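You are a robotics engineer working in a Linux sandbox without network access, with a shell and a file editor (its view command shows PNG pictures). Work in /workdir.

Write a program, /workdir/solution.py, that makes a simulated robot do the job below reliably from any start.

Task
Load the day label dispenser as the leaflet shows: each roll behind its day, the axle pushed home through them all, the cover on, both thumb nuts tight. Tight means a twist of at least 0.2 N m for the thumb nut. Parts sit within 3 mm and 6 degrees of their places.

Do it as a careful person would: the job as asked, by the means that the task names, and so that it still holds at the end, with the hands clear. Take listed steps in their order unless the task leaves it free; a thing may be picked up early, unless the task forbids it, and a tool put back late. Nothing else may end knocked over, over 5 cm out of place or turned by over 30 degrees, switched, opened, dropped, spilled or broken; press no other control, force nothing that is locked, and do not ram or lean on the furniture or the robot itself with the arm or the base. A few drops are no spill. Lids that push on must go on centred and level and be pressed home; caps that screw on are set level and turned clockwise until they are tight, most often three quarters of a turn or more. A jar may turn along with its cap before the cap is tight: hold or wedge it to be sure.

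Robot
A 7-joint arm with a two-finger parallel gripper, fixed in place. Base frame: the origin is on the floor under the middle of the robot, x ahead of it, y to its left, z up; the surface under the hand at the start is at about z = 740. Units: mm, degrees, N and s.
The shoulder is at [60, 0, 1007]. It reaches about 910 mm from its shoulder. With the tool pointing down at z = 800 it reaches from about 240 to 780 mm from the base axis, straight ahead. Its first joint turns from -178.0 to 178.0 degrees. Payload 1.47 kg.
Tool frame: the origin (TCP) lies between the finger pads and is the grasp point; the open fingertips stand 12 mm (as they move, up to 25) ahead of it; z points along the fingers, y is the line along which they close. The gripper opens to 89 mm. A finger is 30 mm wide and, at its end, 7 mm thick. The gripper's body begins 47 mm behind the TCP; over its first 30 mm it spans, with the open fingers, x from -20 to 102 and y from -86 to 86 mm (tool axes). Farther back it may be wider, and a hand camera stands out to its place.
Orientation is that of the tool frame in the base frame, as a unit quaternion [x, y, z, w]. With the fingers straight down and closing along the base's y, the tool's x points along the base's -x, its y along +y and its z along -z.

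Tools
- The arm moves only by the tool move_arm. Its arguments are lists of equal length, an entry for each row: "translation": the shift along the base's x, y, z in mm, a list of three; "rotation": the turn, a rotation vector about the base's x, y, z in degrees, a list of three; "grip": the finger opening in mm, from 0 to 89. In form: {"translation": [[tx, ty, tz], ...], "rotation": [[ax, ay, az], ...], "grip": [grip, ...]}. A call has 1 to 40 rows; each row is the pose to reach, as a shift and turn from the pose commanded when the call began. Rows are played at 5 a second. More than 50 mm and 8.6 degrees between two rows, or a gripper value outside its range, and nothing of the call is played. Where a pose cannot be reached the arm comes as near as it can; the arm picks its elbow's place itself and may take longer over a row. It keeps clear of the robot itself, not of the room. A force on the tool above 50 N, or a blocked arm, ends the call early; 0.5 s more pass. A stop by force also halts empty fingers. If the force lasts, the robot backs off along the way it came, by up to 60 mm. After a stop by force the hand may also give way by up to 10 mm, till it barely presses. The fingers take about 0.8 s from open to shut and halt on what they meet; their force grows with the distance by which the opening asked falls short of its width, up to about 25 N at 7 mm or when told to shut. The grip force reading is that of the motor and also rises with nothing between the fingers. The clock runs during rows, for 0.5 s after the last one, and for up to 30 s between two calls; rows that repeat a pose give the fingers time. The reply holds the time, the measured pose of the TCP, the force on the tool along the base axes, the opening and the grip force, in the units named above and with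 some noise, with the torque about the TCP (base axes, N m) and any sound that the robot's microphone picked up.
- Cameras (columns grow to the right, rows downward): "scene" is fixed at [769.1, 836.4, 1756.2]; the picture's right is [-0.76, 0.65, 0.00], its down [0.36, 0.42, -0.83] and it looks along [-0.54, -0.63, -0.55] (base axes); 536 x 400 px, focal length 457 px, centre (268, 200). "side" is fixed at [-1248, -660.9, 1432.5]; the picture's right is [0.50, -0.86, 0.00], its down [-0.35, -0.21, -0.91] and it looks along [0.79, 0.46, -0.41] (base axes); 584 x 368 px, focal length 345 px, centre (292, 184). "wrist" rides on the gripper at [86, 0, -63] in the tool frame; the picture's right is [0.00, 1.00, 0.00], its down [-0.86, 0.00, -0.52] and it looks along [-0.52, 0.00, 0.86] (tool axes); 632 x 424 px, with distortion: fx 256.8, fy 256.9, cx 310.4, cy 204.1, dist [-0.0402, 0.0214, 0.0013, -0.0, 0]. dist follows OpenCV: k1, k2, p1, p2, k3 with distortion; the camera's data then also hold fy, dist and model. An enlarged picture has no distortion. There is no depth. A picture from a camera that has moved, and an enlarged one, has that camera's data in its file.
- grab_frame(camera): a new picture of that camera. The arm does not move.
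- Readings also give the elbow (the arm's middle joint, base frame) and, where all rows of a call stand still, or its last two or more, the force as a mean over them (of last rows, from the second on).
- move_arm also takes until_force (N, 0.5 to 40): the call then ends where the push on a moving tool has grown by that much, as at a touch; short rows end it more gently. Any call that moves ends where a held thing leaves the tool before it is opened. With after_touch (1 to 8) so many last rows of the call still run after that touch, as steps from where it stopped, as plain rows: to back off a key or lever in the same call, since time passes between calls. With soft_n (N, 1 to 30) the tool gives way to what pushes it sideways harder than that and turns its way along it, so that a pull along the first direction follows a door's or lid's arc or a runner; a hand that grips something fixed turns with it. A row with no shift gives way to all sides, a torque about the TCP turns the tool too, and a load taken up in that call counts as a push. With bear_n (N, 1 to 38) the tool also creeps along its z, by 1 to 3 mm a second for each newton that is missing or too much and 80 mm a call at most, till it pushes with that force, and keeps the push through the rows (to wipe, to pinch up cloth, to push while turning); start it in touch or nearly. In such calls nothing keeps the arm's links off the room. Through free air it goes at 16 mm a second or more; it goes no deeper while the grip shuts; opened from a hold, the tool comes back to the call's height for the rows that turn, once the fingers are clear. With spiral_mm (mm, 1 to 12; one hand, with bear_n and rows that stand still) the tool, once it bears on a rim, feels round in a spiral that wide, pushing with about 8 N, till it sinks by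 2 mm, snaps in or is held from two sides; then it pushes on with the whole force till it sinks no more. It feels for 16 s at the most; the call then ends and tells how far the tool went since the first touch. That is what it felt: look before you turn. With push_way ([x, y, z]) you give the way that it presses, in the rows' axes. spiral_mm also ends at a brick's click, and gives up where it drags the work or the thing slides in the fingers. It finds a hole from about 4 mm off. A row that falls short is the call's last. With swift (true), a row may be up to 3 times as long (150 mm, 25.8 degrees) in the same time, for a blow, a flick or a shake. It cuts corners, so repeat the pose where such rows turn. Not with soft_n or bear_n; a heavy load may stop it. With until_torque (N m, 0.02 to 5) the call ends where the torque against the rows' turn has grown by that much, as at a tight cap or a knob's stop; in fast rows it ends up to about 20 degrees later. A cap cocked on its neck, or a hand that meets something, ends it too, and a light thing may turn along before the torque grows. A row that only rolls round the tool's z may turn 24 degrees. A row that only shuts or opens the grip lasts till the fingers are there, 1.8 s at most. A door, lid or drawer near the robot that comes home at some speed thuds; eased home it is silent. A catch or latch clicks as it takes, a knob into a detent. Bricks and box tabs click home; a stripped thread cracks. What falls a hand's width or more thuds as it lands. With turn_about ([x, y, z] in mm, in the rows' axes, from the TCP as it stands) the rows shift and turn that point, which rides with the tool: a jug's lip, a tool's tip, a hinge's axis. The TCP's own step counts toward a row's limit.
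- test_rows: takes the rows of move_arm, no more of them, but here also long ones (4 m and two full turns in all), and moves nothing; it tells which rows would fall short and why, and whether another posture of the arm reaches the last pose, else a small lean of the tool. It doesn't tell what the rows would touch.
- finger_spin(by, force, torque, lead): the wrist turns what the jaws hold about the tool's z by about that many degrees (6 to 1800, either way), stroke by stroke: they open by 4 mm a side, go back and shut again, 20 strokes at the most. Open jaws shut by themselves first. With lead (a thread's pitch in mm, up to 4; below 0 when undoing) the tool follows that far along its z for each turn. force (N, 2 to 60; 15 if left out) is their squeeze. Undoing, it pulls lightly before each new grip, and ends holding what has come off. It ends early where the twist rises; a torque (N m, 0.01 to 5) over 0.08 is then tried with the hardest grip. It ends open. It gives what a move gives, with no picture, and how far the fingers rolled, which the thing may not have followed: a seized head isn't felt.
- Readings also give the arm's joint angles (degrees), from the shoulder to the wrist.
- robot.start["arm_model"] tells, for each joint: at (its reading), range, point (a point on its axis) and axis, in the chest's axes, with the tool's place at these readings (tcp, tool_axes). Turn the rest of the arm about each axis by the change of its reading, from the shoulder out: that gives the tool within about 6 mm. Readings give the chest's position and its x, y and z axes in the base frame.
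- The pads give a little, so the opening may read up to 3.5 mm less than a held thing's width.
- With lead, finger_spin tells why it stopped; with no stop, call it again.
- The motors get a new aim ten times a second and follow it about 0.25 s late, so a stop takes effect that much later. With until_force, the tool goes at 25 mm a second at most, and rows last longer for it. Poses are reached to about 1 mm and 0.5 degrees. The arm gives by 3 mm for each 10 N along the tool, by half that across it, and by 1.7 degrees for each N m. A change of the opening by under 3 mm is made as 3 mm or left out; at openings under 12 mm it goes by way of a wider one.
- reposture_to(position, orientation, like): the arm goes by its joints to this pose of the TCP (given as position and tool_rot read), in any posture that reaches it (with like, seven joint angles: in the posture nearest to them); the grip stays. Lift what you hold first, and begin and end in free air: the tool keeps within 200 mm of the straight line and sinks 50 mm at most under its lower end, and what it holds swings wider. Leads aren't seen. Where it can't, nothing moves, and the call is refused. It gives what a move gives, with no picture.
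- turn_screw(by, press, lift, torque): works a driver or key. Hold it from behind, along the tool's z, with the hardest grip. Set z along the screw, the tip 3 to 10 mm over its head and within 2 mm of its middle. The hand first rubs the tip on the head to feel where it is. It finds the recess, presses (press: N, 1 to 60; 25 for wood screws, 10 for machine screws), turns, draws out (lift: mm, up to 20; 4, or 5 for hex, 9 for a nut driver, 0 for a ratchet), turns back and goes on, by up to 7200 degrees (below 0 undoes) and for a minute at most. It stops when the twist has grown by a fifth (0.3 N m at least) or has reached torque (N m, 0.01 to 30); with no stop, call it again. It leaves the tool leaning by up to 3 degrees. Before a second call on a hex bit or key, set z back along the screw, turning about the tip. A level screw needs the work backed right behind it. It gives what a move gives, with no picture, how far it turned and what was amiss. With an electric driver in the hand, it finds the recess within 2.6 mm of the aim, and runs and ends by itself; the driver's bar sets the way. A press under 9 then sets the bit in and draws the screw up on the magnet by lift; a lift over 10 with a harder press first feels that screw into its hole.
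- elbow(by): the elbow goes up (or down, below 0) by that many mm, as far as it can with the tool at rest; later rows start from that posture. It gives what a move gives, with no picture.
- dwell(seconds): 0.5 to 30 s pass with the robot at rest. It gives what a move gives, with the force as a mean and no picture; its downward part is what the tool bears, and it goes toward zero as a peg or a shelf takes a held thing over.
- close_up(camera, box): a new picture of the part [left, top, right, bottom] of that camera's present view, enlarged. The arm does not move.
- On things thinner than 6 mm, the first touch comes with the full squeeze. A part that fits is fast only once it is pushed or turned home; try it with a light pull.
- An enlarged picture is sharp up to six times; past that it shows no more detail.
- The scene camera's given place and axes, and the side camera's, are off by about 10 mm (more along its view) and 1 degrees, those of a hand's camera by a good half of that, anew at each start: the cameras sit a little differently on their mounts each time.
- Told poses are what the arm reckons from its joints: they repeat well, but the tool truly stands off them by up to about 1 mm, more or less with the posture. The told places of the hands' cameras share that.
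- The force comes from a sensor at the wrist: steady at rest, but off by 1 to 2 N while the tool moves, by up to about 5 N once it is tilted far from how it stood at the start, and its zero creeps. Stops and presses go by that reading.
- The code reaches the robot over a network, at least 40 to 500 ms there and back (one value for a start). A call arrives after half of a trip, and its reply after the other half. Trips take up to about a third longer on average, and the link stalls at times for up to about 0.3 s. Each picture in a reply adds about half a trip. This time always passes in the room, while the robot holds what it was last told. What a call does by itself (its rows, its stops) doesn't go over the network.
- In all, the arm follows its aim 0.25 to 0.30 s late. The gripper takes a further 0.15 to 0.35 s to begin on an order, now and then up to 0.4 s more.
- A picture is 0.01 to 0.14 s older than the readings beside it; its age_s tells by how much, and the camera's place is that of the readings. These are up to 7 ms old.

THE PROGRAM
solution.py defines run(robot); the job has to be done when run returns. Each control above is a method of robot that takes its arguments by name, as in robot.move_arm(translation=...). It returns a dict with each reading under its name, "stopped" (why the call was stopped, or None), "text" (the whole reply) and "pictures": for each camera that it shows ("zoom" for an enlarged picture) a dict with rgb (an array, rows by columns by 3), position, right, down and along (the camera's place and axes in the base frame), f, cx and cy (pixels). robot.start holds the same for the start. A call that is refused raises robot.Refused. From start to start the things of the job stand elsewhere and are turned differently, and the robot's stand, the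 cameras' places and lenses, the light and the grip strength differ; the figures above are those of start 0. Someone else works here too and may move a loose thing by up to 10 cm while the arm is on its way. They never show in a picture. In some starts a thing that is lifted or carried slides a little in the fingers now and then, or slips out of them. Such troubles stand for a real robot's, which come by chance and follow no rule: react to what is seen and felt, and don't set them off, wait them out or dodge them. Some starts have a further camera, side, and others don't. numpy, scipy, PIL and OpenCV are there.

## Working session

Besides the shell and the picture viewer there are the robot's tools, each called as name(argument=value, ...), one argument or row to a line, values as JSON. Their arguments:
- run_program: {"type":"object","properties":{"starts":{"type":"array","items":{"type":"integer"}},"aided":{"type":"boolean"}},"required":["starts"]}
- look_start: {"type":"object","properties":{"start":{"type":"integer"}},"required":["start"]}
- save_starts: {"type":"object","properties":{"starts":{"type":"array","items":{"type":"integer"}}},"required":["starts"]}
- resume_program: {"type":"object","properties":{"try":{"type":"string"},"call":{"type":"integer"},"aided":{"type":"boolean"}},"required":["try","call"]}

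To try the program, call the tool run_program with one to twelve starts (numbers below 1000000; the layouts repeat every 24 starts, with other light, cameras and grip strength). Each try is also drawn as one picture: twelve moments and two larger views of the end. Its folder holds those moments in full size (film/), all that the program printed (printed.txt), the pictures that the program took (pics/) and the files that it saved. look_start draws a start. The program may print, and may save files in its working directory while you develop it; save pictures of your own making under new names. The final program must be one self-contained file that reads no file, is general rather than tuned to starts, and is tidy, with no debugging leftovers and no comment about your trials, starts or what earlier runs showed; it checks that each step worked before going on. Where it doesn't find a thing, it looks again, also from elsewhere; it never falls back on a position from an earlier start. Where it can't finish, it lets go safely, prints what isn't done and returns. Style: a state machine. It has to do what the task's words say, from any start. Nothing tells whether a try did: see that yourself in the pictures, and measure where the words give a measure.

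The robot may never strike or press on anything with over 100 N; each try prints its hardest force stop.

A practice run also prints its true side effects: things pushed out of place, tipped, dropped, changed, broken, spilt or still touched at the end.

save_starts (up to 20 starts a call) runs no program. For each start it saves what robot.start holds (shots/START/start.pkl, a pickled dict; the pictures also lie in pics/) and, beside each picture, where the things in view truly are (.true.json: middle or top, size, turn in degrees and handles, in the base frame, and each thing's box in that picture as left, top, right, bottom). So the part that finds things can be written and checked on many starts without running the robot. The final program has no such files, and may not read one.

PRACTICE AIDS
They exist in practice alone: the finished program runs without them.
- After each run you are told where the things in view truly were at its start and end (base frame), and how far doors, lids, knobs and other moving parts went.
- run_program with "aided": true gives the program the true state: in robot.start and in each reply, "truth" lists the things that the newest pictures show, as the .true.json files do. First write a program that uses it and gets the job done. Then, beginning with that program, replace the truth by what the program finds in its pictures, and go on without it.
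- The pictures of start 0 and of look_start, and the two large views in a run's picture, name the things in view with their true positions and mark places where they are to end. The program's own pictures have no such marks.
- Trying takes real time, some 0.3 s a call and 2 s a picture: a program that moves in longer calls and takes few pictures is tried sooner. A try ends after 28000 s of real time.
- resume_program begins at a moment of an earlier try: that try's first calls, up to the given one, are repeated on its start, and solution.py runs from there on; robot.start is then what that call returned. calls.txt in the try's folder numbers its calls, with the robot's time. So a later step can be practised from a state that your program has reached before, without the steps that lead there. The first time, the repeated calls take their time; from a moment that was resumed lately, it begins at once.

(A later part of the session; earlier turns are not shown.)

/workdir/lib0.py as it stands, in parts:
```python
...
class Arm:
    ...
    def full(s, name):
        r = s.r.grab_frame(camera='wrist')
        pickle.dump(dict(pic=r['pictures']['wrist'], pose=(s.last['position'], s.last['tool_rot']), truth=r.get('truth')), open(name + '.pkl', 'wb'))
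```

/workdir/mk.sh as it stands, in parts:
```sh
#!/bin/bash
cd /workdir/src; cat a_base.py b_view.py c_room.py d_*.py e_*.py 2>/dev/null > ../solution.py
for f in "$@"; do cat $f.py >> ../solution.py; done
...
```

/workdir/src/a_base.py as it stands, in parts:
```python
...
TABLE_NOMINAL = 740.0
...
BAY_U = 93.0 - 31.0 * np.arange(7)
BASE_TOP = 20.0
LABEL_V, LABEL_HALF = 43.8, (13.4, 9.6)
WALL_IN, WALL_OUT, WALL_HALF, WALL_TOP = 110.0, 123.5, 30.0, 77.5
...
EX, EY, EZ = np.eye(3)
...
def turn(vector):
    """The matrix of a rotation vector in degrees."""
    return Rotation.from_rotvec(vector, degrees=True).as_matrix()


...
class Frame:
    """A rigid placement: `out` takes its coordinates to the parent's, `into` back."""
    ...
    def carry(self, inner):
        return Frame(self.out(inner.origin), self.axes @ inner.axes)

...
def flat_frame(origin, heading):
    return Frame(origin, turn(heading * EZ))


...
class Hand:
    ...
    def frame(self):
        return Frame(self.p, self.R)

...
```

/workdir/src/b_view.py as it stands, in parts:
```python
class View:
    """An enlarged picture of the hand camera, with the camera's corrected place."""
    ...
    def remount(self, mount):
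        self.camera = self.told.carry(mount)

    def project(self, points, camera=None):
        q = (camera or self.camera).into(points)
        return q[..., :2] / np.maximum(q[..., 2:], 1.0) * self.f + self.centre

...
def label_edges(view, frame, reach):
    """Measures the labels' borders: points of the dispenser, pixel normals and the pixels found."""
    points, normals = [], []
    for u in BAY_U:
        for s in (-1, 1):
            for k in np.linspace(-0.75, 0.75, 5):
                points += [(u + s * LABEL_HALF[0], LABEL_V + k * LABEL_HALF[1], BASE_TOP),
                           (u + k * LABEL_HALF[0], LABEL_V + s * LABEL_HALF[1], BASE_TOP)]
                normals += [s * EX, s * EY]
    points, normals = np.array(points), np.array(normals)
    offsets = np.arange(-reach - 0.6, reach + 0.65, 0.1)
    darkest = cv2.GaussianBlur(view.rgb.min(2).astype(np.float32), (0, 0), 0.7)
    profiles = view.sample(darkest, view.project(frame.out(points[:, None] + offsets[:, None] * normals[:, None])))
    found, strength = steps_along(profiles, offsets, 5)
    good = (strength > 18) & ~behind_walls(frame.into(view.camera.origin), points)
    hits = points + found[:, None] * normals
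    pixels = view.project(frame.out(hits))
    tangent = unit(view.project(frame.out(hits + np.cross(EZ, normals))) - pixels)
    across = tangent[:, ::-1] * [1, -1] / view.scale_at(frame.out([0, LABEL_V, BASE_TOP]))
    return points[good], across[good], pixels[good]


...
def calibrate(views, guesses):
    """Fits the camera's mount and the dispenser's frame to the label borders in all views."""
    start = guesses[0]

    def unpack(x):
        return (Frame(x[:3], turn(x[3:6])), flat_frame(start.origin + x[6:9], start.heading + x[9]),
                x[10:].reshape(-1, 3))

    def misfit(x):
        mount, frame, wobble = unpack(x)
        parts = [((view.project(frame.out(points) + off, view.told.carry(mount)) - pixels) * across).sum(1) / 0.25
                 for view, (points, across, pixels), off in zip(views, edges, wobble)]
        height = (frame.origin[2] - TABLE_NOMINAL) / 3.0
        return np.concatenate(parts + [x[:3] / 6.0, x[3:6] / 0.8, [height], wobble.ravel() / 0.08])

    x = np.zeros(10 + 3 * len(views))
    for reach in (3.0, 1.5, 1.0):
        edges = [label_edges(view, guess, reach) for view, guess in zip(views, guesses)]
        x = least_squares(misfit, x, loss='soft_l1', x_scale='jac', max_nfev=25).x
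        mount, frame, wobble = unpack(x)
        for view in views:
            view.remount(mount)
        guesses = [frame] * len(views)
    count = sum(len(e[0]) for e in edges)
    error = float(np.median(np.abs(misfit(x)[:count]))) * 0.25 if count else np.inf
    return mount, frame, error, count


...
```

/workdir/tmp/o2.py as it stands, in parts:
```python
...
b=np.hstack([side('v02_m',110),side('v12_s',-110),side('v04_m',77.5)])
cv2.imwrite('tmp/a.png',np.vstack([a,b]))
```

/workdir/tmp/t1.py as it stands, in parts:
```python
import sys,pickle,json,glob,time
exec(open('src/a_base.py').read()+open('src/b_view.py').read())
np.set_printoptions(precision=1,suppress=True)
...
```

run_program(
  starts=[1,2,3,5,6,7,8,9,11,12,13,15],
  aided=true,
)

```text
start 1: the program ran to its end; ended at 80 s after 43 calls; force stops 0; side effects: none; picture: runs/007_start1/film.png
truly, at the start (base frame, mm): blue label roll middle [570.0, -343.0, 770.0], turned 0.0 degrees; yellow label roll middle [656.0, -259.0, 770.0], turned 0.0 degrees; red label roll middle [570.0, -399.0, 770.0], turned 0.0 degrees; brown label roll middle [570.0, -231.0, 770.0], turned 0.0 degrees; green label roll middle [656.0, -371.0, 770.0], turned 0.0 degrees; orange label roll middle [570.0, -287.0, 770.0], turned 0.0 degrees; black label roll middle [656.0, -315.0, 770.0], turned 0.0 degrees; axle rod middle [421.0, -94.0, 748.0], turned 22.0 degrees; clear cover middle [691.0, 57.0, 755.0], turned -79.0 degrees; thumb nut middle [473.0, -265.0, 748.0], turned -72.0 degrees; thumb nut middle [380.0, -232.0, 748.0], turned -95.0 degrees
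truly, at the end (base frame, mm): blue label roll middle [570.0, -343.0, 770.0], turned 0.0 degrees; yellow label roll middle [656.0, -259.0, 770.0], turned 0.0 degrees; red label roll middle [570.0, -399.0, 770.0], turned 0.0 degrees; brown label roll middle [570.0, -231.0, 770.0], turned 0.0 degrees; green label roll middle [656.0, -371.0, 770.0], turned 0.0 degrees; orange label roll middle [570.0, -287.0, 770.0], turned 0.0 degrees; black label roll middle [656.0, -315.0, 770.0], turned 0.0 degrees; axle rod middle [421.0, -94.0, 748.0], turned 22.0 degrees; clear cover middle [691.0, 57.0, 755.0], turned -79.0 degrees; thumb nut middle [473.0, -265.0, 748.0], turned -72.0 degrees; thumb nut middle [380.0, -232.0, 748.0], turned -95.0 degrees
t 8.2
coarse [2.2 1.  0. ] 0.0
calibrated: 1099 border points, 0.09 mm apart
t 45.6
fine [ 1.11 -0.57  0.59] 0.05011680104928473 mount [-1.31  0.72  4.47] [ 0.32  0.67 -0.06]
t 80.2

start 2: the program ran to its end; ended at 77 s after 43 calls; force stops 0; side effects: none; picture: runs/007_start2/film.png
truly, at the start (base frame, mm): blue label roll middle [161.0, -646.0, 770.0], turned -45.0 degrees; yellow label roll middle [281.0, -647.0, 770.0], turned -45.0 degrees; red label roll middle [121.0, -685.0, 770.0], turned -45.0 degrees; brown label roll middle [240.0, -567.0, 770.0], turned -45.0 degrees; green label roll middle [202.0, -726.0, 770.0], turned -45.0 degrees; orange label roll middle [200.0, -606.0, 770.0], turned -45.0 degrees; black label roll middle [242.0, -687.0, 770.0], turned -45.0 degrees; axle rod middle [284.0, -297.0, 748.0], turned -42.0 degrees; clear cover middle [505.0, -515.0, 755.0], turned -137.0 degrees; thumb nut middle [174.0, -458.0, 748.0], turned -103.0 degrees; thumb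 nut middle [77.0, -444.0, 748.0], turned -147.0 degrees; day label leaflet middle [484.0, -761.0, 873.0], turned -137.0 degrees
truly, at the end (base frame, mm): blue label roll middle [161.0, -646.0, 770.0], turned -45.0 degrees; yellow label roll middle [281.0, -647.0, 770.0], turned -45.0 degrees; red label roll middle [121.0, -685.0, 770.0], turned -45.0 degrees; brown label roll middle [240.0, -567.0, 770.0], turned -45.0 degrees; green label roll middle [202.0, -726.0, 770.0], turned -45.0 degrees; orange label roll middle [200.0, -606.0, 770.0], turned -45.0 degrees; black label roll middle [242.0, -687.0, 770.0], turned -45.0 degrees; axle rod middle [284.0, -297.0, 748.0], turned -42.0 degrees; clear cover middle [505.0, -515.0, 755.0], turned -137.0 degrees; thumb nut middle [174.0, -458.0, 748.0], turned -103.0 degrees; thumb nut middle [77.0, -444.0, 748.0], turned -147.0 degrees; day label leaflet middle [484.0, -761.0, 873.0], turned -137.0 degrees
t 6.7
coarse [1.47 2.98 0.  ] 0.0
calibrated: 926 border points, 0.13 mm apart
t 44.8
fine [-0.15 -0.85 -0.23] -0.13783394083236544 mount [ 3.72 -4.28 -6.15] [-0.09  0.22  0.93]
t 77.2

start 3: the program ran to its end; ended at 74 s after 42 calls; force stops 0; side effects: none; picture: runs/007_start3/film.png
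truly, at the start (base frame, mm): blue label roll middle [161.0, -646.0, 770.0], turned -45.0 degrees; yellow label roll middle [281.0, -647.0, 770.0], turned -45.0 degrees; red label roll middle [121.0, -685.0, 770.0], turned -45.0 degrees; brown label roll middle [240.0, -567.0, 770.0], turned -45.0 degrees; green label roll middle [202.0, -726.0, 770.0], turned -45.0 degrees; orange label roll middle [200.0, -606.0, 770.0], turned -45.0 degrees; black label roll middle [241.0, -687.0, 770.0], turned -45.0 degrees; axle rod middle [225.0, -376.0, 748.0], turned -135.0 degrees; clear cover middle [523.0, -451.0, 755.0], turned -136.0 degrees; thumb nut middle [224.0, -493.0, 748.0], turned -160.0 degrees; thumb nut middle [151.0, -535.0, 748.0], turned -132.0 degrees
truly, at the end (base frame, mm): blue label roll middle [161.0, -646.0, 770.0], turned -45.0 degrees; yellow label roll middle [281.0, -647.0, 770.0], turned -45.0 degrees; red label roll middle [121.0, -685.0, 770.0], turned -45.0 degrees; brown label roll middle [240.0, -567.0, 770.0], turned -45.0 degrees; green label roll middle [202.0, -726.0, 770.0], turned -45.0 degrees; orange label roll middle [200.0, -606.0, 770.0], turned -45.0 degrees; black label roll middle [241.0, -687.0, 770.0], turned -45.0 degrees; axle rod middle [225.0, -376.0, 748.0], turned -135.0 degrees; clear cover middle [523.0, -451.0, 755.0], turned -136.0 degrees; thumb nut middle [224.0, -493.0, 748.0], turned -160.0 degrees; thumb nut middle [151.0, -535.0, 748.0], turned -132.0 degrees; day label leaflet middle [560.0, -675.0, 873.0], turned -135.0 degrees
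t 6.4
coarse [-3.62  5.81  0.  ] 0.0
calibrated: 1119 border points, 0.12 mm apart
t 41.6
fine [ 0.4  -0.16  0.69] 0.016144584345141766 mount [-2.29 -6.24 -9.75] [-0.2  -0.05  0.38]
t 73.6

start 5: the program ran to its end; ended at 86 s after 46 calls; force stops 0; side effects: none; picture: runs/007_start5/film.png
truly, at the start (base frame, mm): blue label roll middle [161.0, -646.0, 770.0], turned -45.0 degrees; yellow label roll middle [281.0, -647.0, 770.0], turned -45.0 degrees; red label roll middle [121.0, -685.0, 770.0], turned -45.0 degrees; brown label roll middle [240.0, -567.0, 770.0], turned -45.0 degrees; green label roll middle [202.0, -726.0, 770.0], turned -45.0 degrees; orange label roll middle [200.0, -606.0, 770.0], turned -45.0 degrees; black label roll middle [242.0, -687.0, 770.0], turned -45.0 degrees; axle rod middle [300.0, -226.0, 748.0], turned -71.0 degrees; clear cover middle [551.0, -414.0, 752.0], turned -128.0 degrees; thumb nut middle [149.0, -499.0, 748.0], turned -159.0 degrees; thumb nut middle [78.0, -441.0, 748.0], turned -156.0 degrees; day label leaflet middle [583.0, -687.0, 873.0], turned -134.0 degrees; bearing ring middle [629.0, -148.0, 745.0], turned -135.0 degrees; spacer sleeve middle [700.0, -219.0, 752.0], turned -135.0 degrees
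truly, at the end (base frame, mm): blue label roll middle [161.0, -646.0, 770.0], turned -45.0 degrees; yellow label roll middle [281.0, -647.0, 770.0], turned -45.0 degrees; red label roll middle [121.0, -685.0, 770.0], turned -45.0 degrees; brown label roll middle [240.0, -567.0, 770.0], turned -45.0 degrees; green label roll middle [202.0, -726.0, 770.0], turned -45.0 degrees; orange label roll middle [200.0, -606.0, 770.0], turned -45.0 degrees; black label roll middle [242.0, -687.0, 770.0], turned -45.0 degrees; axle rod middle [300.0, -226.0, 748.0], turned -71.0 degrees; clear cover middle [551.0, -414.0, 752.0], turned -128.0 degrees; thumb nut middle [149.0, -499.0, 748.0], turned -159.0 degrees; thumb nut middle [78.0, -441.0, 748.0], turned -156.0 degrees
t 8.2
coarse [-5.94 -2.67  0.  ] -1.0
calibrated: 1103 border points, 0.13 mm apart
t 49.0
fine [ 0.84 -0.6   0.4 ] 0.03784304926963955 mount [-2.86  2.69  4.31] [-0.03 -0.05 -0.43]
t 85.9

start 6: the program ran to its end; ended at 91 s after 47 calls; force stops 0; side effects: none; picture: runs/007_start6/film.png
truly, at the start (base frame, mm): blue label roll middle [457.0, 179.0, 770.0], turned -90.0 degrees; yellow label roll middle [541.0, 93.0, 770.0], turned -90.0 degrees; red label roll middle [401.0, 179.0, 770.0], turned -90.0 degrees; brown label roll middle [569.0, 179.0, 770.0], turned -90.0 degrees; green label roll middle [429.0, 93.0, 770.0], turned -90.0 degrees; orange label roll middle [513.0, 179.0, 770.0], turned -90.0 degrees; black label roll middle [485.0, 93.0, 770.0], turned -90.0 degrees; axle rod middle [678.0, 315.0, 748.0], turned 173.0 degrees; clear cover middle [756.0, 41.0, 755.0], turned 179.0 degrees; thumb nut middle [511.0, 268.0, 748.0], turned -171.0 degrees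; thumb nut middle [486.0, 362.0, 748.0], turned 174.0 degrees
truly, at the end (base frame, mm): blue label roll middle [457.0, 179.0, 770.0], turned -90.0 degrees; yellow label roll middle [541.0, 93.0, 770.0], turned -90.0 degrees; red label roll middle [401.0, 179.0, 770.0], turned -90.0 degrees; brown label roll middle [569.0, 179.0, 770.0], turned -90.0 degrees; green label roll middle [429.0, 93.0, 770.0], turned -90.0 degrees; orange label roll middle [513.0, 179.0, 770.0], turned -90.0 degrees; black label roll middle [485.0, 93.0, 770.0], turned -90.0 degrees; axle rod middle [678.0, 315.0, 748.0], turned 173.0 degrees; clear cover middle [756.0, 41.0, 755.0], turned 179.0 degrees; thumb nut middle [511.0, 268.0, 748.0], turned -171.0 degrees; thumb nut middle [486.0, 362.0, 748.0], turned 174.0 degrees
t 8.3
coarse [ 0.8 -3.   0. ] 0.0
calibrated: 1103 border points, 0.11 mm apart
t 52.7
fine [0.58 0.07 0.55] -0.11334034571953566 mount [-1.16  3.47 -3.28] [-0.06 -0.33  0.23]
t 90.2

start 7: the program ran to its end; ended at 82 s after 38 calls; force stops 0; side effects: none; picture: runs/007_start7/film.png
truly, at the start (base frame, mm): blue label roll middle [570.0, -243.0, 770.0], turned 0.0 degrees; yellow label roll middle [656.0, -159.0, 770.0], turned 0.0 degrees; red label roll middle [570.0, -299.0, 770.0], turned 0.0 degrees; brown label roll middle [570.0, -131.0, 770.0], turned 0.0 degrees; green label roll middle [656.0, -271.0, 770.0], turned 0.0 degrees; orange label roll middle [570.0, -187.0, 770.0], turned 0.0 degrees; black label roll middle [656.0, -215.0, 770.0], turned 0.0 degrees; axle rod middle [429.0, 25.0, 748.0], turned 128.0 degrees; clear cover middle [707.0, 75.0, 755.0], turned -90.0 degrees; thumb nut middle [388.0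, -124.0, 748.0], turned -84.0 degrees; thumb nut middle [499.0, -236.0, 748.0], turned -75.0 degrees
truly, at the end (base frame, mm): blue label roll middle [570.0, -243.0, 770.0], turned 0.0 degrees; yellow label roll middle [656.0, -159.0, 770.0], turned 0.0 degrees; red label roll middle [570.0, -299.0, 770.0], turned 0.0 degrees; brown label roll middle [570.0, -131.0, 770.0], turned 0.0 degrees; green label roll middle [656.0, -271.0, 770.0], turned 0.0 degrees; orange label roll middle [570.0, -187.0, 770.0], turned 0.0 degrees; black label roll middle [656.0, -215.0, 770.0], turned 0.0 degrees; axle rod middle [429.0, 25.0, 748.0], turned 128.0 degrees; clear cover middle [707.0, 75.0, 755.0], turned -90.0 degrees; thumb nut middle [388.0, -124.0, 748.0], turned -84.0 degrees; thumb nut middle [499.0, -236.0, 748.0], turned -75.0 degrees
t 9.3
coarse [-8.1 -0.8  0. ] 0.0
calibrated: 1112 border points, 0.06 mm apart
t 49.1
fine [1.5  0.15 0.3 ] 0.3137836406152701 mount [ -4.34  -0.82 -11.43] [-0.18 -0.15 -0.11]
t 81.6

start 8: the program ran to its end; ended at 82 s after 47 calls; force stops 0; side effects: none; picture: runs/007_start8/film.png
truly, at the start (base frame, mm): blue label roll middle [570.0, -243.0, 770.0], turned 0.0 degrees; yellow label roll middle [656.0, -159.0, 770.0], turned 0.0 degrees; red label roll middle [570.0, -299.0, 770.0], turned 0.0 degrees; brown label roll middle [570.0, -131.0, 770.0], turned 0.0 degrees; green label roll middle [656.0, -271.0, 770.0], turned 0.0 degrees; orange label roll middle [570.0, -187.0, 770.0], turned 0.0 degrees; black label roll middle [656.0, -215.0, 770.0], turned 0.0 degrees; axle rod middle [478.0, 30.0, 749.0], turned -117.0 degrees; clear cover middle [727.0, 74.0, 755.0], turned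 -91.0 degrees; thumb nut middle [477.0, -153.0, 748.0], turned -107.0 degrees; thumb nut middle [415.0, -253.0, 748.0], turned -109.0 degrees
truly, at the end (base frame, mm): blue label roll middle [570.0, -243.0, 770.0], turned 0.0 degrees; yellow label roll middle [656.0, -159.0, 770.0], turned 0.0 degrees; red label roll middle [570.0, -299.0, 770.0], turned 0.0 degrees; brown label roll middle [570.0, -131.0, 770.0], turned 0.0 degrees; green label roll middle [656.0, -271.0, 770.0], turned 0.0 degrees; orange label roll middle [570.0, -187.0, 770.0], turned 0.0 degrees; black label roll middle [656.0, -215.0, 770.0], turned 0.0 degrees; axle rod middle [478.0, 30.0, 749.0], turned -117.0 degrees; clear cover middle [727.0, 74.0, 755.0], turned -91.0 degrees; thumb nut middle [477.0, -153.0, 748.0], turned -107.0 degrees; thumb nut middle [415.0, -253.0, 748.0], turned -109.0 degrees
t 9.8
coarse [-5.4  3.5  0. ] 0.0
calibrated: 1103 border points, 0.09 mm apart
t 49.6
fine [0.62 0.41 0.81] -0.00553665338884457 mount [-2.44 -2.91 -3.43] [-0.05 -0.04  0.13]
t 81.7

start 9: the program ran to its end; ended at 78 s after 46 calls; force stops 0; side effects: none; picture: runs/007_start9/film.png
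truly, at the start (base frame, mm): blue label roll middle [570.0, -343.0, 770.0], turned 0.0 degrees; yellow label roll middle [656.0, -259.0, 770.0], turned 0.0 degrees; red label roll middle [570.0, -399.0, 770.0], turned 0.0 degrees; brown label roll middle [570.0, -231.0, 770.0], turned 0.0 degrees; green label roll middle [656.0, -371.0, 770.0], turned 0.0 degrees; orange label roll middle [570.0, -287.0, 770.0], turned 0.0 degrees; black label roll middle [656.0, -315.0, 770.0], turned 0.0 degrees; axle rod middle [504.0, -35.0, 757.0], turned -90.0 degrees; clear cover middle [694.0, 14.0, 755.0], turned -89.0 degrees; thumb nut middle [463.0, -247.0, 748.0], turned -142.0 degrees; thumb nut middle [498.0, -331.0, 748.0], turned -118.0 degrees
truly, at the end (base frame, mm): blue label roll middle [570.0, -343.0, 770.0], turned 0.0 degrees; yellow label roll middle [656.0, -259.0, 770.0], turned 0.0 degrees; red label roll middle [570.0, -399.0, 770.0], turned 0.0 degrees; brown label roll middle [570.0, -231.0, 770.0], turned 0.0 degrees; green label roll middle [656.0, -371.0, 770.0], turned 0.0 degrees; orange label roll middle [570.0, -287.0, 770.0], turned 0.0 degrees; black label roll middle [656.0, -315.0, 770.0], turned 0.0 degrees; axle rod middle [504.0, -35.0, 757.0], turned -90.0 degrees; clear cover middle [694.0, 14.0, 755.0], turned -89.0 degrees; thumb nut middle [463.0, -247.0, 748.0], turned -142.0 degrees; thumb nut middle [498.0, -331.0, 748.0], turned -118.0 degrees
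t 8.2
coarse [-4.26  2.41  0.  ] -1.0
calibrated: 1106 border points, 0.09 mm apart
t 44.6
fine [0.29 0.26 0.43] -0.039176247328953195 mount [ 3.2  -3.06 -2.08] [-0.21 -0.45 -0.52]
t 77.7

start 11: the program ran to its end; ended at 90 s after 44 calls; force stops 0; side effects: none; picture: runs/007_start11/film.png
truly, at the start (base frame, mm): blue label roll middle [570.0, -343.0, 770.0], turned 0.0 degrees; yellow label roll middle [656.0, -259.0, 770.0], turned 0.0 degrees; red label roll middle [570.0, -399.0, 770.0], turned 0.0 degrees; brown label roll middle [570.0, -231.0, 770.0], turned 0.0 degrees; green label roll middle [656.0, -371.0, 770.0], turned 0.0 degrees; orange label roll middle [570.0, -287.0, 770.0], turned 0.0 degrees; black label roll middle [656.0, -315.0, 770.0], turned 0.0 degrees; axle rod middle [378.0, -207.0, 748.0], turned 72.0 degrees; clear cover middle [695.0, 30.0, 755.0], turned -90.0 degrees; thumb nut middle [478.0, -204.0, 748.0], turned -86.0 degrees; thumb nut middle [466.0, -347.0, 748.0], turned -118.0 degrees
truly, at the end (base frame, mm): blue label roll middle [570.0, -343.0, 770.0], turned 0.0 degrees; yellow label roll middle [656.0, -259.0, 770.0], turned 0.0 degrees; red label roll middle [570.0, -399.0, 770.0], turned 0.0 degrees; brown label roll middle [570.0, -231.0, 770.0], turned 0.0 degrees; green label roll middle [656.0, -371.0, 770.0], turned 0.0 degrees; orange label roll middle [570.0, -287.0, 770.0], turned 0.0 degrees; black label roll middle [656.0, -315.0, 770.0], turned 0.0 degrees; axle rod middle [378.0, -207.0, 748.0], turned 72.0 degrees; clear cover middle [695.0, 30.0, 755.0], turned -90.0 degrees; thumb nut middle [478.0, -204.0, 748.0], turned -86.0 degrees; thumb nut middle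 [466.0, -347.0, 748.0], turned -118.0 degrees
t 8.9
coarse [-3.9 -5.1  0. ] 0.0
calibrated: 1106 border points, 0.10 mm apart
t 52.1
fine [-0.02 -0.83  0.39] -0.0676220950446691 mount [-1.51 -0.07 -5.55] [-0.56  0.19  0.13]
t 89.1

start 12: the program ran to its end; ended at 79 s after 46 calls; force stops 0; side effects: none; picture: runs/007_start12/film.png
truly, at the start (base frame, mm): blue label roll middle [570.0, -243.0, 770.0], turned 0.0 degrees; yellow label roll middle [656.0, -159.0, 770.0], turned 0.0 degrees; red label roll middle [570.0, -299.0, 770.0], turned 0.0 degrees; brown label roll middle [570.0, -131.0, 770.0], turned 0.0 degrees; green label roll middle [656.0, -271.0, 770.0], turned 0.0 degrees; orange label roll middle [570.0, -187.0, 770.0], turned 0.0 degrees; black label roll middle [656.0, -215.0, 770.0], turned 0.0 degrees; axle rod middle [425.0, -100.0, 748.0], turned -104.0 degrees; clear cover middle [718.0, 42.0, 755.0], turned -92.0 degrees; thumb nut middle [506.0, -152.0, 748.0], turned -98.0 degrees; thumb nut middle [504.0, -216.0, 748.0], turned -87.0 degrees
truly, at the end (base frame, mm): blue label roll middle [570.0, -243.0, 770.0], turned 0.0 degrees; yellow label roll middle [656.0, -159.0, 770.0], turned 0.0 degrees; red label roll middle [570.0, -299.0, 770.0], turned 0.0 degrees; brown label roll middle [570.0, -131.0, 770.0], turned 0.0 degrees; green label roll middle [656.0, -271.0, 770.0], turned 0.0 degrees; orange label roll middle [570.0, -187.0, 770.0], turned 0.0 degrees; black label roll middle [656.0, -215.0, 770.0], turned 0.0 degrees; axle rod middle [425.0, -100.0, 748.0], turned -104.0 degrees; clear cover middle [718.0, 42.0, 755.0], turned -92.0 degrees; thumb nut middle [506.0, -152.0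, 748.0], turned -98.0 degrees; thumb nut middle [504.0, -216.0, 748.0], turned -87.0 degrees
t 8.8
coarse [-3.  6.  0.] 0.0
calibrated: 1096 border points, 0.14 mm apart
t 46.7
fine [-0.92  0.95  0.88] -0.03655075594551249 mount [-0.44 -1.8  -0.47] [ 0.36  0.25 -0.18]
t 78.5

start 13: the program ran to its end; ended at 87 s after 49 calls; force stops 0; side effects: none; picture: runs/007_start13/film.png
truly, at the start (base frame, mm): blue label roll middle [457.0, 129.0, 770.0], turned -90.0 degrees; yellow label roll middle [541.0, 43.0, 770.0], turned -90.0 degrees; red label roll middle [401.0, 129.0, 770.0], turned -90.0 degrees; brown label roll middle [569.0, 129.0, 770.0], turned -90.0 degrees; green label roll middle [429.0, 43.0, 770.0], turned -90.0 degrees; orange label roll middle [513.0, 129.0, 770.0], turned -90.0 degrees; black label roll middle [485.0, 43.0, 770.0], turned -90.0 degrees; axle rod middle [695.0, 288.0, 748.0], turned -130.0 degrees; clear cover middle [777.0, 9.0, 755.0], turned 177.0 degrees; thumb nut middle [569.0, 205.0, 748.0], turned 146.0 degrees; thumb nut middle [505.0, 269.0, 748.0], turned -157.0 degrees; day label leaflet middle [650.0, -181.0, 873.0], turned -174.0 degrees
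truly, at the end (base frame, mm): blue label roll middle [457.0, 129.0, 770.0], turned -90.0 degrees; yellow label roll middle [541.0, 43.0, 770.0], turned -90.0 degrees; red label roll middle [401.0, 129.0, 770.0], turned -90.0 degrees; brown label roll middle [569.0, 129.0, 770.0], turned -90.0 degrees; green label roll middle [429.0, 43.0, 770.0], turned -90.0 degrees; orange label roll middle [513.0, 129.0, 770.0], turned -90.0 degrees; black label roll middle [485.0, 43.0, 770.0], turned -90.0 degrees; axle rod middle [695.0, 288.0, 748.0], turned -130.0 degrees; clear cover middle [777.0, 9.0, 755.0], turned 177.0 degrees; thumb nut middle [569.0, 205.0, 748.0], turned 146.0 degrees; thumb nut middle [505.0, 269.0, 748.0], turned -157.0 degrees; day label leaflet middle [650.0, -181.0, 873.0], turned -174.0 degrees
t 17.5
coarse [ 5.  -7.9  0. ] 0.0
calibrated: 1091 border points, 0.15 mm apart
t 57.4
fine [0.82 0.48 0.42] -0.11642894596303677 mount [-2.91  0.98  6.47] [-0.41 -0.67 -0.46]
t 87.0

start 15: the program ran to its end; ended at 78 s after 46 calls; force stops 0; side effects: none; picture: runs/007_start15/film.png
truly, at the start (base frame, mm): blue label roll middle [457.0, 129.0, 770.0], turned -90.0 degrees; yellow label roll middle [541.0, 43.0, 770.0], turned -90.0 degrees; red label roll middle [401.0, 129.0, 770.0], turned -90.0 degrees; brown label roll middle [569.0, 129.0, 770.0], turned -90.0 degrees; green label roll middle [429.0, 43.0, 770.0], turned -90.0 degrees; orange label roll middle [513.0, 129.0, 770.0], turned -90.0 degrees; black label roll middle [485.0, 43.0, 770.0], turned -90.0 degrees; axle rod middle [650.0, 266.0, 748.0], turned -100.0 degrees; clear cover middle [741.0, 11.0, 755.0], turned 178.0 degrees; thumb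 nut middle [583.0, 266.0, 748.0], turned -179.0 degrees; thumb nut middle [474.0, 209.0, 748.0], turned -28.0 degrees; day label leaflet middle [748.0, -196.0, 873.0], turned -175.0 degrees; probe thermometer middle [550.0, -688.0, 909.0], turned 180.0 degrees
truly, at the end (base frame, mm): blue label roll middle [457.0, 129.0, 770.0], turned -90.0 degrees; yellow label roll middle [541.0, 43.0, 770.0], turned -90.0 degrees; red label roll middle [401.0, 129.0, 770.0], turned -90.0 degrees; brown label roll middle [569.0, 129.0, 770.0], turned -90.0 degrees; green label roll middle [429.0, 43.0, 770.0], turned -90.0 degrees; orange label roll middle [513.0, 129.0, 770.0], turned -90.0 degrees; black label roll middle [485.0, 43.0, 770.0], turned -90.0 degrees; axle rod middle [650.0, 266.0, 748.0], turned -100.0 degrees; clear cover middle [741.0, 11.0, 755.0], turned 178.0 degrees; thumb nut middle [583.0, 266.0, 748.0], turned -179.0 degrees; thumb nut middle [474.0, 209.0, 748.0], turned -28.0 degrees
t 9.3
coarse [-9.56  2.21  0.  ] -1.0
calibrated: 1095 border points, 0.15 mm apart
t 47.1
fine [-1.32  2.1   0.62] -0.10497131604375909 mount [-0.18 -1.27 -6.87] [-0.45 -0.08  0.19]
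t 77.5
```

```bash
cd /workdir; cat > tmp/ld.py <<'E'
import sys,pickle,json,glob,time,os
os.chdir('/workdir')
_src=''.join(open(f).read() for f in ['src/a_base.py','src/b_view.py','src/c_room.py']+sorted(glob.glob('src/d_*.py'))+sorted(glob.glob('src/e_*.py')))
open('/tmp/_all.py','w').write(_src)
exec(compile(_src,'/tmp/_all.py','exec'))
np.set_printoptions(precision=2,suppress=True,linewidth=170)
def load(f):
    d=pickle.load(open(f,'rb'))
    rgb=cv2.imdecode(d['png'],1)[...,::-1].copy()
    o,A=d['told']
    v=View(dict(rgb=rgb,f=d['f'],cx=d['centre'][0]+.5,cy=d['centre'][1]+.5,position=o,right=A[:,0],down=A[:,1],along=A[:,2]),Frame(*d['tool']),d['opening'],Frame(*d['mount']))
    v.tag=d['tag']; v.truth=d['truth']; v.D=Frame(*d['frame']) if d['frame'] else None; v.file=f; v.mount=Frame(*d['mount'])
    return v
def views(run,tag=None):
    out=[]
    for f in sorted(glob.glob(run+'/w*.pk')):
        if tag is None or pickle.load(open(f,'rb'))['tag'].startswith(tag): out.append(load(f))
    return out
def mont(ims,cols=3,out='tmp/a.png',w=632,h=424,names=None):
    L=[]
    for i,im in enumerate(ims):
        if hasattr(im,'rgb'): nm=im.file[5:].replace('.pk','')+' '+im.tag; im=im.rgb
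        else: nm=names[i] if names else ''
        if im.dtype!=np.uint8: im=(np.clip(np.nan_to_num(im.astype(float)),0,1)*255).astype(np.uint8)
        if im.ndim==2: im=np.dstack([im]*3)
        im=np.ascontiguousarray(im[...,::-1]); c=np.zeros((h,w,3),np.uint8); s=min(w/im.shape[1],h/im.shape[0])
        if abs(s-1)>0.01: im=cv2.resize(im,None,fx=s,fy=s,interpolation=cv2.INTER_AREA if s<1 else cv2.INTER_CUBIC)
        im=im[:h,:w]; c[:im.shape[0],:im.shape[1]]=im
        cv2.putText(c,nm,(3,12),0,0.42,(255,0,255),1); L.append(c)
    while len(L)%cols: L.append(np.zeros((h,w,3),np.uint8))
    cv2.imwrite(out,np.vstack([np.hstack(L[i:i+cols]) for i in range(0,len(L),cols)]))
E
cat > tmp/t2.py <<'E'
exec(open('tmp/ld.py').read())
for run in sorted(glob.glob('runs/00[67]*')):
    V=views(run,'calib'); s=views(run,'survey')[0]; D=s.D; M=s.mount
    for v in V: v.remount(M)
    E=[label_edges(v,D,1.0) for v in V]
    N=[]
    for v,(p,a,q) in zip(V,E):
        k=np.argmin(abs(p[:,:1]-BAY_U),1); d=p-np.c_[BAY_U[k],np.full(len(k),LABEL_V),np.full(len(k),20)]
        isu=abs(abs(d[:,0])-LABEL_HALF[0])<1e-6
        n=np.where(isu[:,None],np.sign(d[:,:1])*EX,np.sign(d[:,1:2])*EY); N.append((n,isu,k))
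    out=[]
    for mode in (0,1,2):
        def mis(x):
            m=Frame(M.origin+x[:3],M.axes@turn(x[3:6])); F=flat_frame(D.origin+x[6:9],D.heading+x[9]); W=x[20:].reshape(-1,3); r=[]
            for v,(p,a,q),(n,isu,k),w in zip(V,E,N,W):
                P=p+n*(x[10+k]+x[17]*isu)[:,None]; P=P*[1+x[18]/100*(mode>=1),1,1]
                px=(v.project(F.out(P)+w,v.told.carry(m))-v.centre)*(1+x[19]/100*(mode>=2))+v.centre
                r.append(((px-q)*a).sum(1)/0.1)
            return np.concatenate(r+[W.ravel()/0.05,x[18:20]/5])
        s=least_squares(mis,np.zeros(20+3*len(V)),loss='soft_l1',x_scale='jac',max_nfev=15); x=s.x
        if mode==0: print(run[5:],'bias',x[10:18],end=' ')
        print('| %.3f'%(np.median(abs(s.fun))*.1),x[6:9] if mode==0 else x[18:20], 'z %.2f'%(D.origin[2]+x[8]-740),end=' ')
    print()
E
python3 tmp/t2.py
```

```text
006_start0 bias [ 0.19  0.2   0.2   0.18  0.18  0.19  0.21 -0.01] | 0.046 [-0.06 -0.03 -0.  ] z -0.12 | 0.045 [-0.27 -0.  ] z -0.13 | 0.045 [-0.26 -0.03] z -0.13 
006_start14 bias [0.12 0.17 0.18 0.16 0.16 0.18 0.18 0.02] | 0.039 [-0.11  0.02  0.06] z 0.39 | 0.039 [-0.  0.] z 0.39 | 0.038 [ 0.16 -0.33] z 0.30 
006_start4 bias [0.11 0.12 0.13 0.1  0.12 0.11 0.11 0.01] | 0.051 [ 0.02  0.01 -0.01] z 0.28 | 0.051 [-0.02 -0.  ] z 0.28 | 0.051 [ 0.   -0.07] z 0.28 
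007_start1 bias [0.04 0.07 0.07 0.05 0.06 0.07 0.06 0.03] | 0.063 [-0.02 -0.03  0.12] z 0.71 | 0.063 [0.16 0.  ] z 0.78 | 0.062 [ 0.36 -0.5 ] z 0.69 
007_start11 bias [ 0.11  0.11  0.1   0.08  0.1   0.13  0.13 -0.03] | 0.064 [0.   0.01 0.13] z 0.52 | 0.064 [0.08 0.  ] z 0.53 | 0.064 [ 0.24 -0.29] z 0.51 
007_start12 bias [ 0.17  0.17  0.17  0.14  0.16  0.16  0.17 -0.01] | 0.052 [-0.01  0.06  0.13] z 1.01 | 0.052 [-0.07  0.  ] z 0.98 | 0.052 [ 0.05 -0.4 ] z 0.93 
007_start13 bias [ 0.15  0.18  0.17  0.16  0.16  0.19  0.2  -0.04] | 0.042 [ 0.03  0.02 -0.07] z 0.35 | 0.042 [-0.09  0.  ] z 0.38 | 0.042 [-0.05 -0.07] z 0.38 
007_start15 bias [ 0.13  0.18  0.17  0.16  0.17  0.2   0.2  -0.  ] | 0.039 [ 0.1  -0.   -0.15] z 0.47 | 0.039 [-0.04  0.  ] z 0.43 | 0.039 [-0.06  0.03] z 0.42 
007_start2 bias [0.1  0.1  0.12 0.11 0.14 0.13 0.15 0.02] | 0.061 [-0.08 -0.06 -0.34] z -0.56 | 0.064 [ 0.56 -0.  ] z -0.71 | 0.064 [ 0.64 -0.15] z -0.76 
007_start3 bias [0.14 0.15 0.14 0.12 0.11 0.14 0.15 0.  ] | 0.050 [ 0.07  0.02 -0.07] z 0.62 | 0.050 [ 0.04 -0.  ] z 0.58 | 0.050 [ 0.11 -0.1 ] z 0.53 
007_start5 bias [0.13 0.13 0.13 0.11 0.11 0.12 0.12 0.03] | 0.048 [0.05 0.03 0.01] z 0.42 | 0.048 [-0.03  0.  ] z 0.41 | 0.048 [ 0.03 -0.1 ] z 0.41 
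007_start6 bias [0.1  0.1  0.11 0.09 0.11 0.12 0.11 0.02] | 0.044 [-0.02 -0.    0.03] z 0.59 | 0.044 [ 0.07 -0.  ] z 0.66 | 0.044 [ 0.12 -0.06] z 0.71 
007_start7 bias [-0.01 -0.02 -0.01 -0.03 -0.04 -0.01  0.02  0.04] | 0.057 [-0.01 -0.05  0.07] z 0.38 | 0.056 [0.13 0.  ] z 0.56 | 0.056 [ 0.34 -0.3 ] z 0.79 
007_start8 bias [0.07 0.11 0.1  0.09 0.06 0.1  0.1  0.01] | 0.055 [-0.01  0.05 -0.02] z 0.79 | 0.055 [ 0.14 -0.  ] z 0.71 | 0.054 [ 0.32 -0.3 ] z 0.68 
007_start9 bias [0.06 0.07 0.07 0.05 0.05 0.07 0.08 0.04] | 0.053 [ 0.    0.   -0.01] z 0.42 | 0.053 [0.18 0.  ] z 0.46 | 0.050 [ 0.45 -0.47] z 0.62 
```

```bash
cd /workdir; python3 - <<'E'
import re
s=open('src/a_base.py').read()
s=s.replace("LABEL_V, LABEL_HALF = 43.8, (13.4, 9.6)","LABEL_V, LABEL_Z, LABEL_HALF = 43.8, 20.4, (13.5, 9.7)")
open('src/a_base.py','w').write(s)
s=open('src/b_view.py').read()
s=s.replace("LABEL_V + k * LABEL_HALF[1], BASE_TOP)","LABEL_V + k * LABEL_HALF[1], LABEL_Z)").replace("LABEL_V + s * LABEL_HALF[1], BASE_TOP)]","LABEL_V + s * LABEL_HALF[1], LABEL_Z)]")
s=s.replace("    return points[good], across[good], pixels[good]","    return points[good], normals[good], across[good], pixels[good]")
s=s.replace("points of the dispenser, pixel normals and the pixels found","their points and normals, the pixel normals and the pixels found")
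s=s.replace("x[10:].reshape(-1, 3))","x[11:].reshape(-1, 3))")
s=s.replace("""        parts = [((view.project(frame.out(points) + off, view.told.carry(mount)) - pixels) * across).sum(1) / 0.25
                 for view, (points, across, pixels), off in zip(views, edges, wobble)]
""","""        parts = []
        for view, (points, normals, across, pixels), off in zip(views, edges, wobble):
            seen = view.project(frame.out(points + x[10] * normals) + off, view.told.carry(mount))
            parts.append(((seen - pixels) * across).sum(1) / 0.2)
""")
s=s.replace("x = np.zeros(10 + 3 * len(views))","x = np.zeros(11 + 3 * len(views))").replace("[:count]))) * 0.25","[:count]))) * 0.2")
s=s.replace("height = (frame.origin[2] - TABLE_NOMINAL) / 3.0","height = (frame.origin[2] - TABLE_NOMINAL) / 1.0")
open('src/b_view.py','w').write(s)
E
cat > tmp/t3.py <<'E'
exec(open('tmp/ld.py').read())
R=sorted(glob.glob('runs/00[67]*'))
L=[]
for r in [R[1],R[4],R[10]]:
    s=views(r,'survey'); L+=[s[0],s[1],s[3]]
mont(L,3,'tmp/a.png')
L=[]
for r in R:
    L+=views(r,'black')[:1]+views(r,'brown')[:1]
mont(L,6,'tmp/b.png',316,212)
E
python3 tmp/t3.py
```

```text
(no output)
```

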